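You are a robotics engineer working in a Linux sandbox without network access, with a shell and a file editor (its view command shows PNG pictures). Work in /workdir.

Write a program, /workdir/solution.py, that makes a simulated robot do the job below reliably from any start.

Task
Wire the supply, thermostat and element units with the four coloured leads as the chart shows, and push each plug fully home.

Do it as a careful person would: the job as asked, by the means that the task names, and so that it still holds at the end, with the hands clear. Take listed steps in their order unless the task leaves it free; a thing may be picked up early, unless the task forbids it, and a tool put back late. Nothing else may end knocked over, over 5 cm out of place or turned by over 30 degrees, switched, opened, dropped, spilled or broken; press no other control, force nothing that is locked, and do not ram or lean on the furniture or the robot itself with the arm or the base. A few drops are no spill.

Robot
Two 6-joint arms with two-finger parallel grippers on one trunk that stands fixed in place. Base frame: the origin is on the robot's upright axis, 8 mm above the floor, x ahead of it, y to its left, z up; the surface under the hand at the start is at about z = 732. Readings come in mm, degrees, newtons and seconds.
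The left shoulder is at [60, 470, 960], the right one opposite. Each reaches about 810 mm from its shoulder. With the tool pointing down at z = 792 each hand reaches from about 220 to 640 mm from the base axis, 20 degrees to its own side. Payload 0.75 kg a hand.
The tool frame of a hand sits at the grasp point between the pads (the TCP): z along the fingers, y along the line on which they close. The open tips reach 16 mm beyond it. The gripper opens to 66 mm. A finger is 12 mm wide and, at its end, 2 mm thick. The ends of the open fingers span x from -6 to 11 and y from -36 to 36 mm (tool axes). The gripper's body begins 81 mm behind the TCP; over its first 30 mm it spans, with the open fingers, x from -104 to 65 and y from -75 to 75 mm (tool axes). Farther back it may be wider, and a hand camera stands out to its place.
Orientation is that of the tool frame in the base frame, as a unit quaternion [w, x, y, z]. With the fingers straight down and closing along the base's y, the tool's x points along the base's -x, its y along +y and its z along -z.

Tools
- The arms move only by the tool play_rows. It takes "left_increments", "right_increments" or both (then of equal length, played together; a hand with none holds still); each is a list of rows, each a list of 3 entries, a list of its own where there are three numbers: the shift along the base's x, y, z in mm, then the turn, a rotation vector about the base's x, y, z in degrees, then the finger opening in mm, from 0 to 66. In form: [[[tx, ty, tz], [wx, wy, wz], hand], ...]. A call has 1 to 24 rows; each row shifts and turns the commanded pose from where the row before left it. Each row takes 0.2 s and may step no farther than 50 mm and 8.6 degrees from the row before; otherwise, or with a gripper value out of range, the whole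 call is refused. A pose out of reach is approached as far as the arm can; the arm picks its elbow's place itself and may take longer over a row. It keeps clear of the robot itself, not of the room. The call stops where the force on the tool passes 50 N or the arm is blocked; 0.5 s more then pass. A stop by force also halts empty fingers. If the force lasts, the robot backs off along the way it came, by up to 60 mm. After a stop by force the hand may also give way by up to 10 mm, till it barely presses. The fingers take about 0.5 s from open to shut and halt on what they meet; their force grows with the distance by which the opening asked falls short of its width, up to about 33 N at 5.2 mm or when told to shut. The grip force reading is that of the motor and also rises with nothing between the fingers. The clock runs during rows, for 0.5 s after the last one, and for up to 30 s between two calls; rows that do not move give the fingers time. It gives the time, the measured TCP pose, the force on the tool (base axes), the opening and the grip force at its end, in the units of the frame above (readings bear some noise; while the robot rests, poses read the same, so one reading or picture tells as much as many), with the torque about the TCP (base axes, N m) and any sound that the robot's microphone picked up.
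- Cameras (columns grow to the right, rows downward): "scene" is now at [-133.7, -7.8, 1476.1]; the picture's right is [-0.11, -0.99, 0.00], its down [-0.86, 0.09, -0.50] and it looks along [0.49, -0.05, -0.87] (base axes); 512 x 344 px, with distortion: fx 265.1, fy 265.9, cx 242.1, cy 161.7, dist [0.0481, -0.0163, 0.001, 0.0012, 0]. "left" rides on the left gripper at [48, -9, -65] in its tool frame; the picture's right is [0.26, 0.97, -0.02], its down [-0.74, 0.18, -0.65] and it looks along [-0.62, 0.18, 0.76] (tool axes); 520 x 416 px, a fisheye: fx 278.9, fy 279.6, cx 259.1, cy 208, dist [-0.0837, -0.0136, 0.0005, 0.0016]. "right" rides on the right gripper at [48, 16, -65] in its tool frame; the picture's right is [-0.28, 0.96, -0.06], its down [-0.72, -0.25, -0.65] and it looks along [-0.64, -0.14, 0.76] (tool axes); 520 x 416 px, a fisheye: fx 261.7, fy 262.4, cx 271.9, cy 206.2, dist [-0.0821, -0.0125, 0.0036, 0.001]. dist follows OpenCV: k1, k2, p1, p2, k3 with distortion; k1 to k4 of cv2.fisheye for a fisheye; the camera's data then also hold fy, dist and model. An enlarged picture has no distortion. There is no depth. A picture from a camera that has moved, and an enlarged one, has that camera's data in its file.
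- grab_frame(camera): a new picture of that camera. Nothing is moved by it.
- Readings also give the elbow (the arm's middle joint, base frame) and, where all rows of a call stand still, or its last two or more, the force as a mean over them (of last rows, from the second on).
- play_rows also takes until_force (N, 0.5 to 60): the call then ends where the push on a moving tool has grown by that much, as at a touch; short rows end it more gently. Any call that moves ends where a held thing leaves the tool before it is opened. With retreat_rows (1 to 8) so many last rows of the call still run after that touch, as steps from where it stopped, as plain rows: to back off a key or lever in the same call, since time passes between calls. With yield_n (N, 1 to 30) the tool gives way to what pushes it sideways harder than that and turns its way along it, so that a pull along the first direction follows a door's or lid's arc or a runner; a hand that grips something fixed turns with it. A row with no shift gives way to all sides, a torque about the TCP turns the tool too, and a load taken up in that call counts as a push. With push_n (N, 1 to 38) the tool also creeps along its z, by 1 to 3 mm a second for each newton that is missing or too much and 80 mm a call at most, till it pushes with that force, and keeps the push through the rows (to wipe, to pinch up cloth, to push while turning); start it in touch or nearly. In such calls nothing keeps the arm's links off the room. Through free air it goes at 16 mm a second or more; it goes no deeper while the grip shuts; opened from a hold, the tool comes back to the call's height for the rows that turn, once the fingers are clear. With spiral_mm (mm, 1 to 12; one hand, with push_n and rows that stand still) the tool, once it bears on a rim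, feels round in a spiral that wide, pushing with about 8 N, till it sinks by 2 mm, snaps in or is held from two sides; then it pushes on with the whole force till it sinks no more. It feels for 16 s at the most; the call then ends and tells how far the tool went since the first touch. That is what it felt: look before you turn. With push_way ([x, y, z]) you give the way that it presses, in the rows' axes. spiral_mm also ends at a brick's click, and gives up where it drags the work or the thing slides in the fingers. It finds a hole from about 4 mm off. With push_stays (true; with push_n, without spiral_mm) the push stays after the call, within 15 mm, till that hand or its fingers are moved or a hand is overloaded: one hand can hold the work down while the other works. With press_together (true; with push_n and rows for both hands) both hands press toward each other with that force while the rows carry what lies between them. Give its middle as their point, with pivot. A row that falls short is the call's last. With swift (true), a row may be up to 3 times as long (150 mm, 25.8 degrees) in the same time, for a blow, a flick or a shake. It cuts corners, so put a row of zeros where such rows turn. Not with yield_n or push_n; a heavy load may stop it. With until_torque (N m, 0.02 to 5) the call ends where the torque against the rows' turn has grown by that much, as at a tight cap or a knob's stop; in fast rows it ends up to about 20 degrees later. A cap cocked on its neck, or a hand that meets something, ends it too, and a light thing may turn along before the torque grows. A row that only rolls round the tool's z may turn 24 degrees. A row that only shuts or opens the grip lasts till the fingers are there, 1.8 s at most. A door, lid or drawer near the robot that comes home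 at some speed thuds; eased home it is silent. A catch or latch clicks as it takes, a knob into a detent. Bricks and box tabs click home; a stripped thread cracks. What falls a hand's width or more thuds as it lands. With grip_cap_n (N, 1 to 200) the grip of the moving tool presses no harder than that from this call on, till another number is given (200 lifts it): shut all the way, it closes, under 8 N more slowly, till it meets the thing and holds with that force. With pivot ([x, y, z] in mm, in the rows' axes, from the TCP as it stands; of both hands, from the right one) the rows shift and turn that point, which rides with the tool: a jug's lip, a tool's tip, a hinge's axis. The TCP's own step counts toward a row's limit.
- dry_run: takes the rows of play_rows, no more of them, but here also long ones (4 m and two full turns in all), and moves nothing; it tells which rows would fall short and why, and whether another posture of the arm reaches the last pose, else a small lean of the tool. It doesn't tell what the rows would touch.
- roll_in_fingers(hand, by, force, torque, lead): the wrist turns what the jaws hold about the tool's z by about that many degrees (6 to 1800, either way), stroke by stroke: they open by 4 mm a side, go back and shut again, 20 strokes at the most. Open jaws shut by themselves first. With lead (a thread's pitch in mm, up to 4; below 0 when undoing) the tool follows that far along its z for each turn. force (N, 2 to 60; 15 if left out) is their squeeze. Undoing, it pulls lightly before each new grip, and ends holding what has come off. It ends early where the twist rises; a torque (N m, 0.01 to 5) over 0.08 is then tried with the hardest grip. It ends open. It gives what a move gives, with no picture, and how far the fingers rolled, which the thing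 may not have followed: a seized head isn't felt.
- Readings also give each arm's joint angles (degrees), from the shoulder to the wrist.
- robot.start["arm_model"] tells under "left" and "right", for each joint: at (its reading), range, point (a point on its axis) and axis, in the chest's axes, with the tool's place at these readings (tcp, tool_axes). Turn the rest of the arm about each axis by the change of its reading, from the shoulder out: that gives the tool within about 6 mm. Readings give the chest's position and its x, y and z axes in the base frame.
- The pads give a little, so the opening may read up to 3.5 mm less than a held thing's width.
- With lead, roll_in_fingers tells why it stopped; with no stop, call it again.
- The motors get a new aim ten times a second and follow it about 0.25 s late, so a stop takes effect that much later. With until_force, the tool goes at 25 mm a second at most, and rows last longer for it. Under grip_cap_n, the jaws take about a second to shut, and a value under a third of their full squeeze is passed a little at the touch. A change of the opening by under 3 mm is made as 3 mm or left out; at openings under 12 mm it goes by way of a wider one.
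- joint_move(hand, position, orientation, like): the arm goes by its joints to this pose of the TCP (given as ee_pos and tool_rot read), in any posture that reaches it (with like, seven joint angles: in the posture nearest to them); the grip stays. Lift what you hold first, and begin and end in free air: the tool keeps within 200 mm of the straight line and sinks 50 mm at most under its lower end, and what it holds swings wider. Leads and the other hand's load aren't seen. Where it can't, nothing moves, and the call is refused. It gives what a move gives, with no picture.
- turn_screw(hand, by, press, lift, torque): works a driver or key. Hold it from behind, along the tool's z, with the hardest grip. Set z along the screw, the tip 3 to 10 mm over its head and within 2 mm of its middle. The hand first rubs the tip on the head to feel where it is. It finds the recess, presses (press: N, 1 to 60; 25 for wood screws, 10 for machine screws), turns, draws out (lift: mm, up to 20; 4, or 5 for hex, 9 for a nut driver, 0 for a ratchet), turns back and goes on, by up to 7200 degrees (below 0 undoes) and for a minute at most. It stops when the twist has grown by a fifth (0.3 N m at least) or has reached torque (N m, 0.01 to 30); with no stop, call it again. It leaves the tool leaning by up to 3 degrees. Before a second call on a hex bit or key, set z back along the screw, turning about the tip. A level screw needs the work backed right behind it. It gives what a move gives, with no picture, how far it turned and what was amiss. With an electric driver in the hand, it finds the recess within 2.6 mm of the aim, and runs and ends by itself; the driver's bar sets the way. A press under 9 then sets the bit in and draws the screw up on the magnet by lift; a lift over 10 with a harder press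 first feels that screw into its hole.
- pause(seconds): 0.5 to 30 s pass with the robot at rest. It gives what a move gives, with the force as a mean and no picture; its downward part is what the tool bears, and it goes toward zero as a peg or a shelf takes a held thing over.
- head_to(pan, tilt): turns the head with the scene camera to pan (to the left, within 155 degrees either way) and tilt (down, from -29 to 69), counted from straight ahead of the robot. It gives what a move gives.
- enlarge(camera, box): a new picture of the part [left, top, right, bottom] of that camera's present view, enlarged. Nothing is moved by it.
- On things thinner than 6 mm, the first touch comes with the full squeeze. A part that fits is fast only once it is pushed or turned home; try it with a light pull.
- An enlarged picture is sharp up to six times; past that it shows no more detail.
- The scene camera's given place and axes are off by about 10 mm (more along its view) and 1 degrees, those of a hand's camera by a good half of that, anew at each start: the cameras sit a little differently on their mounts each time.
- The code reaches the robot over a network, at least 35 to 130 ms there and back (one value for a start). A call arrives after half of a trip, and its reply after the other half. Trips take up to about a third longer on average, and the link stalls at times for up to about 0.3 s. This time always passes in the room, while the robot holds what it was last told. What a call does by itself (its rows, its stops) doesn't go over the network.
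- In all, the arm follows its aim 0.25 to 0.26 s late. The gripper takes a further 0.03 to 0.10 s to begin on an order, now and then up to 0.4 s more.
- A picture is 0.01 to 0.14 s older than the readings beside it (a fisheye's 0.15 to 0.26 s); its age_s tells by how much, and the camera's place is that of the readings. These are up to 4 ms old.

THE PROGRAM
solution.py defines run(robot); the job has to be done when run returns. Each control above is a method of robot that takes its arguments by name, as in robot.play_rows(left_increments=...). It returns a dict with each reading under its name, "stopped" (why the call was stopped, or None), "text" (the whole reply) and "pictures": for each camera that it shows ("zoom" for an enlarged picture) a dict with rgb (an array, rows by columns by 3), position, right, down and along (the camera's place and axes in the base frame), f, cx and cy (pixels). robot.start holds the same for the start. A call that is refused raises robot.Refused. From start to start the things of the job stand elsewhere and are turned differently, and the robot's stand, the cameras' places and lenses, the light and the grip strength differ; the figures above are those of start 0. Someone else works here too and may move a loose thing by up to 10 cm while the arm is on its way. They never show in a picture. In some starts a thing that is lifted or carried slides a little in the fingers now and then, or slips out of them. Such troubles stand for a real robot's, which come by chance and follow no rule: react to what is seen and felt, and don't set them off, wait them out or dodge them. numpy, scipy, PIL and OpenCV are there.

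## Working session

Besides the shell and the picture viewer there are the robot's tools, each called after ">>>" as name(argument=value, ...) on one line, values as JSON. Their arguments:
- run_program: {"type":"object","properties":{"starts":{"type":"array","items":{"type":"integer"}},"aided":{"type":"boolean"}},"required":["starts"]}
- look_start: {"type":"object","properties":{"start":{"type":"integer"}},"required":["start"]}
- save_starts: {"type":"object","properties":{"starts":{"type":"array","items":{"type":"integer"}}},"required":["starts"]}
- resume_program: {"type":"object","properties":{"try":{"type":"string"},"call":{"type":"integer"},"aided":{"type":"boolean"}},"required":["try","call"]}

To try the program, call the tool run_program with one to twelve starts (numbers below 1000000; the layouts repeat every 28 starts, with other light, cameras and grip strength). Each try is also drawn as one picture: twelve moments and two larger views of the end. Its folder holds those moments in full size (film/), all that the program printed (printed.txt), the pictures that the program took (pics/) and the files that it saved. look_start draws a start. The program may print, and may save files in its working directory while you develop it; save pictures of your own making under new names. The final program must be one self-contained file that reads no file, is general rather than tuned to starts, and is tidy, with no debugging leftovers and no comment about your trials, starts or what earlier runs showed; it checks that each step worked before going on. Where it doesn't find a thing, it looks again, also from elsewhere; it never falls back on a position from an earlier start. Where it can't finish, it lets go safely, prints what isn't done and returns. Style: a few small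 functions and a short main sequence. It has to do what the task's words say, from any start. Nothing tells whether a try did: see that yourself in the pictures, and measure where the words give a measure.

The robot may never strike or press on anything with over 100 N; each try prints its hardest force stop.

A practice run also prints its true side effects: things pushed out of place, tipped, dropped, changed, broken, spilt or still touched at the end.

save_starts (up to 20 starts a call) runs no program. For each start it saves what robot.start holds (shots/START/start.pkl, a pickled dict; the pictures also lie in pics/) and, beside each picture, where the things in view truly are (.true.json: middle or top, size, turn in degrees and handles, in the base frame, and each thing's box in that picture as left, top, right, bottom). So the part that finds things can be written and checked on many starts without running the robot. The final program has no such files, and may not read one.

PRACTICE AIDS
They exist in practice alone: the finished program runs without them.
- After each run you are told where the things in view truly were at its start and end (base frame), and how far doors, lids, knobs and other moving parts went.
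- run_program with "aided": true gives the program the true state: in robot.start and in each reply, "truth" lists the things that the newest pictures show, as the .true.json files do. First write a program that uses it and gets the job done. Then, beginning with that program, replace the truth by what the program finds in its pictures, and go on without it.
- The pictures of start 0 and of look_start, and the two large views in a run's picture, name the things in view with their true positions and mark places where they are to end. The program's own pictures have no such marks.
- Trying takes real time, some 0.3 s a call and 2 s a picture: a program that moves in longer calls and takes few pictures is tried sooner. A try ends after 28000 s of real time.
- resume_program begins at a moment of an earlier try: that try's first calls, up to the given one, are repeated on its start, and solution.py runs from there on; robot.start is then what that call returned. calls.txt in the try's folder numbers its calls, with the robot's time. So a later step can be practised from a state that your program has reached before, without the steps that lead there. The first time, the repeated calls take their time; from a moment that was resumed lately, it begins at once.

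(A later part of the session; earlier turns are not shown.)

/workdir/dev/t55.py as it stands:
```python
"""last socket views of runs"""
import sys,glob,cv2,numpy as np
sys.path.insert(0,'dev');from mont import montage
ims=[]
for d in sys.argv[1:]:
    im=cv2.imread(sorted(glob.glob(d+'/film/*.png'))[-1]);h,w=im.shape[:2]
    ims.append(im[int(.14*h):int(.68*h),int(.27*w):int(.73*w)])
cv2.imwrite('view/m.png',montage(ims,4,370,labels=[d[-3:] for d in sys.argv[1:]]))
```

View /workdir/view/m.png

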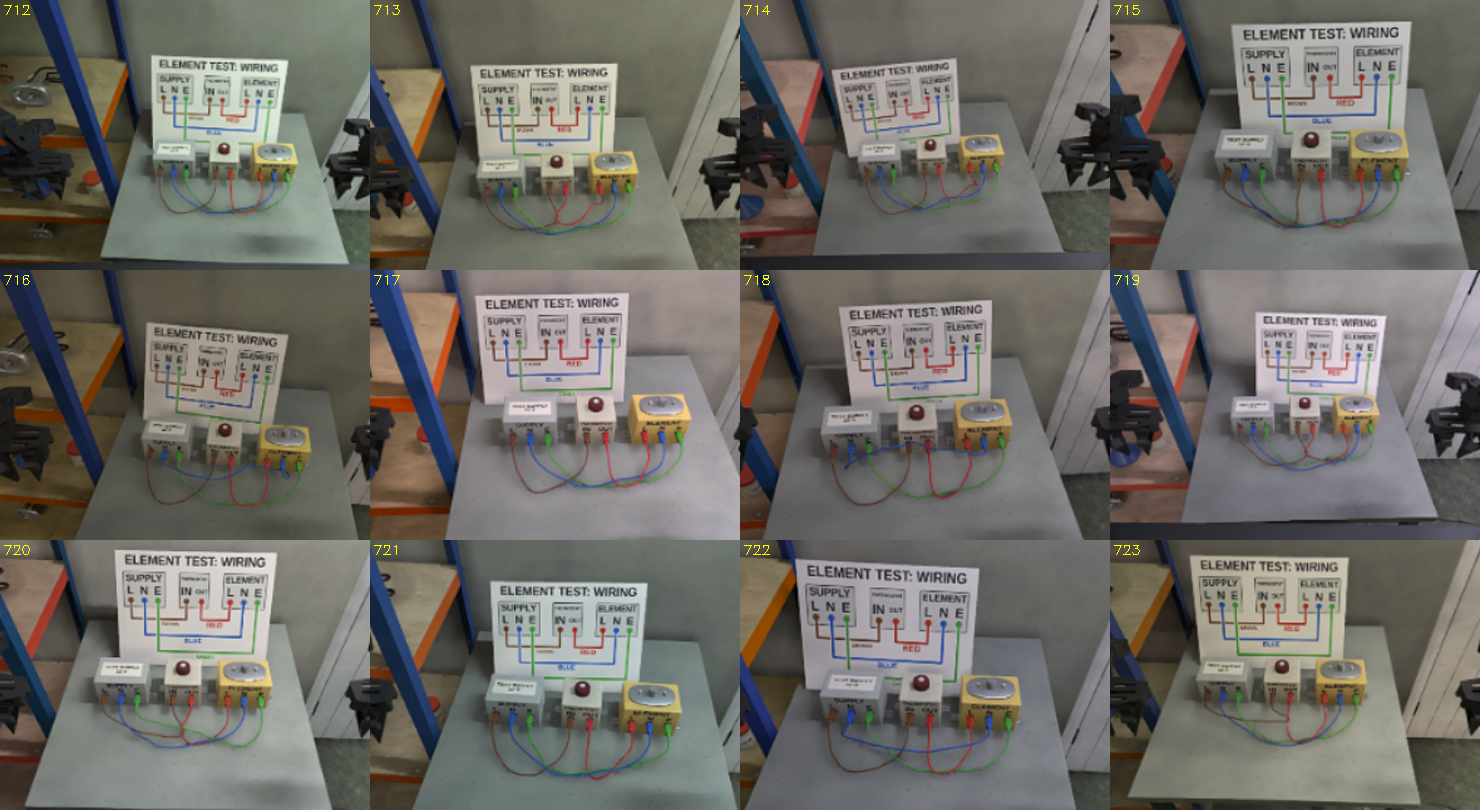

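>>> run_program(starts=[724,725,726,727,738])

```text
start 724: the program ran to its end; ended at 1200 s after 1103 calls; force stops 0; side effects: none; picture: runs/059_start724/film.png
truly, at the start (base frame, mm): blue lead middle [256.0, 130.0, 741.0]; blue plug middle [292.0, 345.0, 745.0], turned -51.0 degrees; blue plug middle [289.0, -100.0, 745.0], turned -38.0 degrees; red lead middle [350.0, 183.0, 743.0]; red plug middle [432.0, 321.0, 745.0], turned -53.0 degrees; red plug middle [307.0, 35.0, 746.0], turned -99.0 degrees; green lead middle [372.0, 50.0, 742.0]; green plug middle [323.0, 281.0, 745.0], turned -87.0 degrees; green plug middle [330.0, -144.0, 745.0], turned -96.0 degrees; brown lead middle [464.0, 133.0, 741.0]; brown plug middle [528.0, 316.0, 745.0], turned -119.0 degrees; brown plug middle [432.0, -58.0, 745.0], turned -121.0 degrees
truly, at the end (base frame, mm): blue lead middle [407.0, 47.0, 759.0]; blue plug middle [514.0, 204.0, 781.0], turned 65.0 degrees; blue plug middle [491.0, -125.0, 781.0], turned 121.0 degrees; red lead middle [415.0, -44.0, 761.0]; red plug middle [501.0, 16.0, 781.0], turned -92.0 degrees; red plug middle [494.0, -82.0, 781.0], turned 86.0 degrees; green lead middle [402.0, 1.0, 759.0]; green plug middle [511.0, 162.0, 780.0], turned 8.0 degrees; green plug middle [489.0, -167.0, 781.0], turned 122.0 degrees; brown lead middle [415.0, 161.0, 757.0]; brown plug middle [517.0, 247.0, 781.0], turned 5.0 degrees; brown plug middle [504.0, 63.0, 781.0], turned -120.0 degrees
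All eight plugs are home.

start 725: the program ran to its end; ended at 510 s after 472 calls; force stops 0; side effects: none; picture: runs/059_start725/film.png
truly, at the start (base frame, mm): blue lead middle [260.0, -33.0, 751.0]; blue plug middle [319.0, 197.0, 755.0], turned -112.0 degrees; blue plug middle [321.0, -248.0, 755.0], turned -123.0 degrees; red lead middle [295.0, -168.0, 751.0]; red plug middle [306.0, -2.0, 755.0], turned -91.0 degrees; red plug middle [284.0, -333.0, 755.0], turned -106.0 degrees; green lead middle [395.0, -20.0, 751.0]; green plug middle [449.0, 209.0, 755.0], turned -60.0 degrees; green plug middle [372.0, -258.0, 755.0], turned -85.0 degrees; brown lead middle [362.0, -39.0, 752.0]; brown plug middle [468.0, 102.0, 755.0], turned 162.0 degrees; brown plug middle [352.0, -222.0, 755.0], turned 11.0 degrees
truly, at the end (base frame, mm): blue lead middle [414.0, -64.0, 770.0]; blue plug middle [499.0, 109.0, 792.0], turned 111.0 degrees; blue plug middle [523.0, -220.0, 792.0], turned -109.0 degrees; red lead middle [425.0, -133.0, 780.0]; red plug middle [512.0, -80.0, 792.0], turned -36.0 degrees; red plug middle [520.0, -177.0, 792.0], turned 17.0 degrees; green lead middle [418.0, -109.0, 767.0]; green plug middle [502.0, 65.0, 792.0], turned -170.0 degrees; green plug middle [526.0, -264.0, 792.0], turned 171.0 degrees; brown lead middle [410.0, 64.0, 770.0]; brown plug middle [496.0, 152.0, 792.0], turned 0.0 degrees; brown plug middle [509.0, -32.0, 792.0], turned -88.0 degrees; burnt heating element middle [637.0, 529.0, 992.0], turned -86.0 degrees
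All eight plugs are home.

start 726: the program ran to its end; ended at 551 s after 545 calls; force stops 0; side effects: none; picture: runs/059_start726/film.png
truly, at the start (base frame, mm): blue lead middle [297.0, 52.0, 738.0]; blue plug middle [303.0, 298.0, 742.0], turned -74.0 degrees; blue plug middle [291.0, -193.0, 742.0], turned -90.0 degrees; red lead middle [277.0, 84.0, 740.0]; red plug middle [244.0, 240.0, 742.0], turned -8.0 degrees; red plug middle [251.0, -70.0, 742.0], turned -171.0 degrees; green lead middle [317.0, -29.0, 738.0]; green plug middle [323.0, 212.0, 742.0], turned -40.0 degrees; green plug middle [404.0, -214.0, 742.0], turned -17.0 degrees; brown lead middle [383.0, -79.0, 738.0]; brown plug middle [473.0, 82.0, 742.0], turned -137.0 degrees; brown plug middle [349.0, -265.0, 742.0], turned -91.0 degrees; wiring chart middle [735.0, -48.0, 872.0], turned -89.0 degrees
truly, at the end (base frame, mm): blue lead middle [403.0, 21.0, 755.0]; blue plug middle [504.0, 186.0, 778.0], turned -20.0 degrees; blue plug middle [496.0, -144.0, 778.0], turned 135.0 degrees; red lead middle [408.0, -46.0, 762.0]; red plug middle [499.0, -3.0, 778.0], turned 88.0 degrees; red plug middle [497.0, -101.0, 778.0], turned 101.0 degrees; green lead middle [403.0, -22.0, 754.0]; green plug middle [503.0, 143.0, 778.0], turned 75.0 degrees; green plug middle [495.0, -187.0, 778.0], turned 105.0 degrees; brown lead middle [408.0, 146.0, 755.0]; brown plug middle [505.0, 229.0, 778.0], turned 52.0 degrees; brown plug middle [500.0, 45.0, 778.0], turned 180.0 degrees
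All eight plugs are home.

start 727: the program ran to its end; ended at 689 s after 600 calls; force stops 0; side effects: none; picture: runs/059_start727/film.png
truly, at the start (base frame, mm): blue lead middle [354.0, 28.0, 736.0]; blue plug middle [384.0, 269.0, 740.0], turned -72.0 degrees; blue plug middle [313.0, -211.0, 740.0], turned -49.0 degrees; red lead middle [446.0, 122.0, 737.0]; red plug middle [524.0, 248.0, 740.0], turned -80.0 degrees; red plug middle [464.0, -35.0, 740.0], turned -74.0 degrees; green lead middle [499.0, -11.0, 736.0]; green plug middle [538.0, 224.0, 740.0], turned -61.0 degrees; green plug middle [441.0, -237.0, 740.0], turned -63.0 degrees; brown lead middle [399.0, -47.0, 736.0]; brown plug middle [481.0, 123.0, 740.0], turned -138.0 degrees; brown plug middle [380.0, -218.0, 740.0], turned -33.0 degrees
truly, at the end (base frame, mm): blue lead middle [421.0, -21.0, 757.0]; blue plug middle [535.0, 136.0, 777.0], turned 173.0 degrees; blue plug middle [501.0, -192.0, 777.0], turned 160.0 degrees; red lead middle [424.0, -95.0, 758.0]; red plug middle [516.0, -52.0, 777.0], turned 9.0 degrees; red plug middle [505.0, -148.0, 777.0], turned 76.0 degrees; green lead middle [422.0, -59.0, 751.0]; green plug middle [531.0, 93.0, 777.0], turned -75.0 degrees; green plug middle [496.0, -235.0, 777.0], turned -97.0 degrees; brown lead middle [458.0, 54.0, 768.0]; brown plug middle [540.0, 180.0, 777.0], turned 73.0 degrees; brown plug middle [521.0, -3.0, 777.0], turned -98.0 degrees
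Trying again: stopped in row 6 (right hand): the held thing left the tool; the commanded pose is now the measured one.
All eight plugs are home.

start 738: the program ran to its end; ended at 778 s after 655 calls; force stops 0; side effects: none; picture: runs/059_start738/film.png
truly, at the start (base frame, mm): blue lead middle [242.0, 129.0, 741.0]; blue plug middle [238.0, 361.0, 745.0], turned 161.0 degrees; blue plug middle [272.0, -104.0, 745.0], turned -53.0 degrees; red lead middle [337.0, 103.0, 742.0]; red plug middle [382.0, 260.0, 745.0], turned -66.0 degrees; red plug middle [323.0, -61.0, 745.0], turned 52.0 degrees; green lead middle [405.0, 93.0, 744.0]; green plug middle [215.0, 225.0, 746.0], turned 100.0 degrees; green plug middle [504.0, -118.0, 745.0], turned -174.0 degrees; brown lead middle [440.0, -6.0, 741.0]; brown plug middle [401.0, 180.0, 745.0], turned -85.0 degrees; brown plug middle [407.0, -196.0, 745.0], turned -4.0 degrees
truly, at the end (base frame, mm): blue lead middle [411.0, 74.0, 759.0]; blue plug middle [507.0, 241.0, 783.0], turned 137.0 degrees; blue plug middle [504.0, -89.0, 783.0], turned 100.0 degrees; red lead middle [413.0, 10.0, 770.0]; red plug middle [505.0, 52.0, 783.0], turned 88.0 degrees; red plug middle [505.0, -44.0, 783.0], turned 116.0 degrees; green lead middle [427.0, 28.0, 757.0]; green plug middle [507.0, 196.0, 783.0], turned -22.0 degrees; green plug middle [504.0, -133.0, 783.0], turned -106.0 degrees; brown lead middle [411.0, 192.0, 759.0]; brown plug middle [508.0, 286.0, 783.0], turned 37.0 degrees; brown plug middle [505.0, 101.0, 783.0], turned -162.0 degrees
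Trying again: the fingers did not close on what they should.
Trying again: the fingers did not close on what they should.
All eight plugs are home.
```

```bash
cd /workdir && python3 dev/t55.py runs/059_start7* && python3 - <<'E'
import numpy as np
D={724:[(517,247),(514,204),(511,162),(504,63),(501,16),(494,-82),(491,-125),(489,-167)],
725:[(496,152),(499,109),(502,65),(509,-32),(512,-80),(520,-177),(523,-220),(526,-264)],
726:[(505,229),(504,186),(503,143),(500,45),(499,-3),(497,-101),(496,-144),(495,-187)],
727:[(540,180),(535,136),(531,93),(521,-3),(516,-52),(505,-148),(501,-192),(496,-235)],
738:[(508,286),(507,241),(507,196),(505,101),(505,52),(505,-44),(504,-89),(504,-133)]}
for k,v in D.items():
    v=np.array(v,float);p=np.polyfit(v[:,1],v[:,0],1);print(k,np.round(v[:,0]-np.polyval(p,v[:,1]),1))
E
cmp solution.py /tmp/final_v10.py && echo same
for d in runs/057_* runs/058_* runs/059_*; do echo "$d: $(grep -c 'Trying again' $d/printed.txt 2>/dev/null) retries; $(grep 'Trying again' $d/printed.txt 2>/dev/null | cut -c14-90 | sort | uniq -c | tr '\n' ';') $(tail -1 $d/printed.txt 2>/dev/null)"; done
```

```text
724 [ 0.1  0.1 -0.  -0.2  0.  -0.3 -0.3  0.6]
725 [ 0.2  0.1 -0.1 -0.1 -0.6  0.3  0.2 -0. ]
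726 [ 0.1  0.1  0.2 -0.5 -0.3  0.1  0.1  0.2]
727 [-0.  -0.4  0.1  0.3  0.4 -0.4  0.2 -0.2]
738 [ 0.5 -0.1  0.3 -0.9 -0.4  0.5 -0.1  0.3]
same
runs/057_start700: 0 retries;  All eight plugs are home.
runs/057_start701: 0 retries;  All eight plugs are home.
runs/057_start702: 1 retries;       1  stopped in row 1 (left hand): the force on the tool passed its limit at 50 N; All eight plugs are home.
runs/057_start703: 1 retries;       1  stopped in row 5 (left hand): the held thing left the tool; the commanded po; All eight plugs are home.
runs/057_start704: 0 retries;  All eight plugs are home.
runs/057_start705: 0 retries;  All eight plugs are home.
runs/057_start706: 0 retries;  All eight plugs are home.
runs/057_start707: 0 retries;  All eight plugs are home.
runs/057_start708: 0 retries;  All eight plugs are home.
runs/057_start709: 0 retries;  All eight plugs are home.
runs/057_start711: 0 retries;  All eight plugs are home.
runs/058_start712: 0 retries;  All eight plugs are home.
runs/058_start713: 0 retries;  All eight plugs are home.
runs/058_start714: 0 retries;  All eight plugs are home.
runs/058_start715: 0 retries;  All eight plugs are home.
runs/058_start716: 0 retries;  All eight plugs are home.
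runs/058_start717: 0 retries;  All eight plugs are home.
runs/058_start718: 0 retries;  All eight plugs are home.
runs/058_start719: 0 retries;  All eight plugs are home.
runs/058_start720: 1 retries;       1  stopped in row 8 (left hand): the held thing left the tool; the commanded po; All eight plugs are home.
runs/058_start721: 0 retries;  All eight plugs are home.
runs/058_start722: 0 retries;  All eight plugs are home.
runs/058_start723: 0 retries;  All eight plugs are home.
runs/059_start724: 0 retries;  All eight plugs are home.
runs/059_start725: 0 retries;  All eight plugs are home.
runs/059_start726: 0 retries;  All eight plugs are home.
runs/059_start727: 1 retries;       1  stopped in row 6 (right hand): the held thing left the tool; the commanded p; All eight plugs are home.
runs/059_start738: 2 retries;       2  the fingers did not close on what they should.; All eight plugs are home.
```

View /workdir/view/m.png

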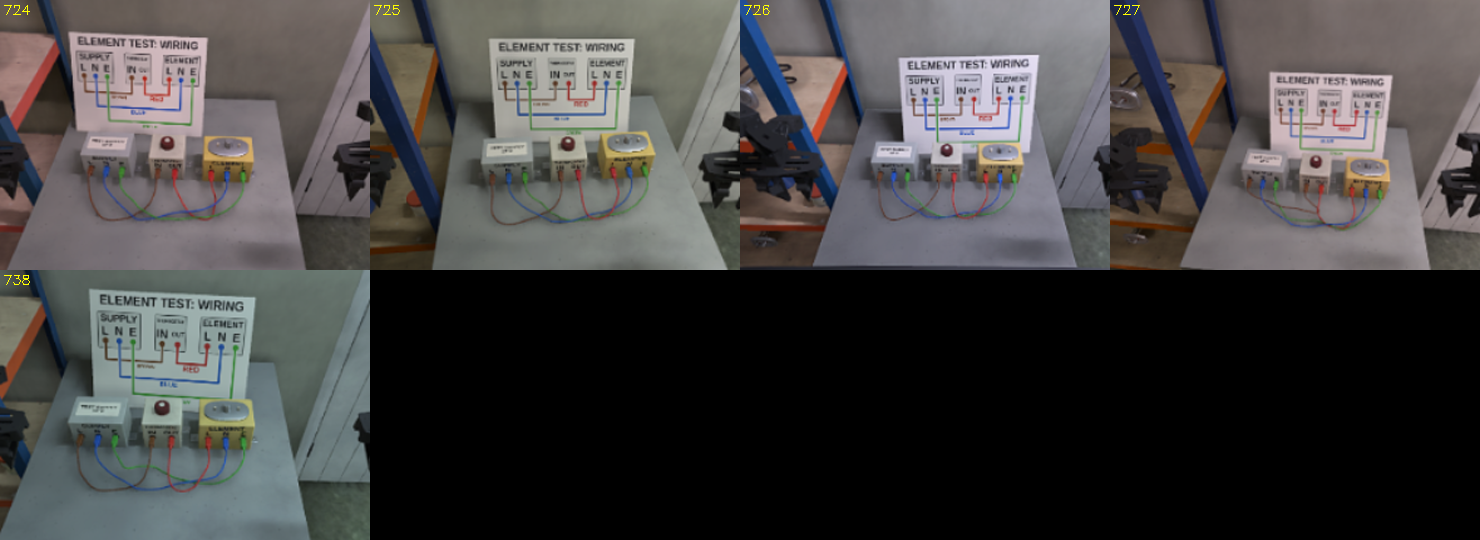

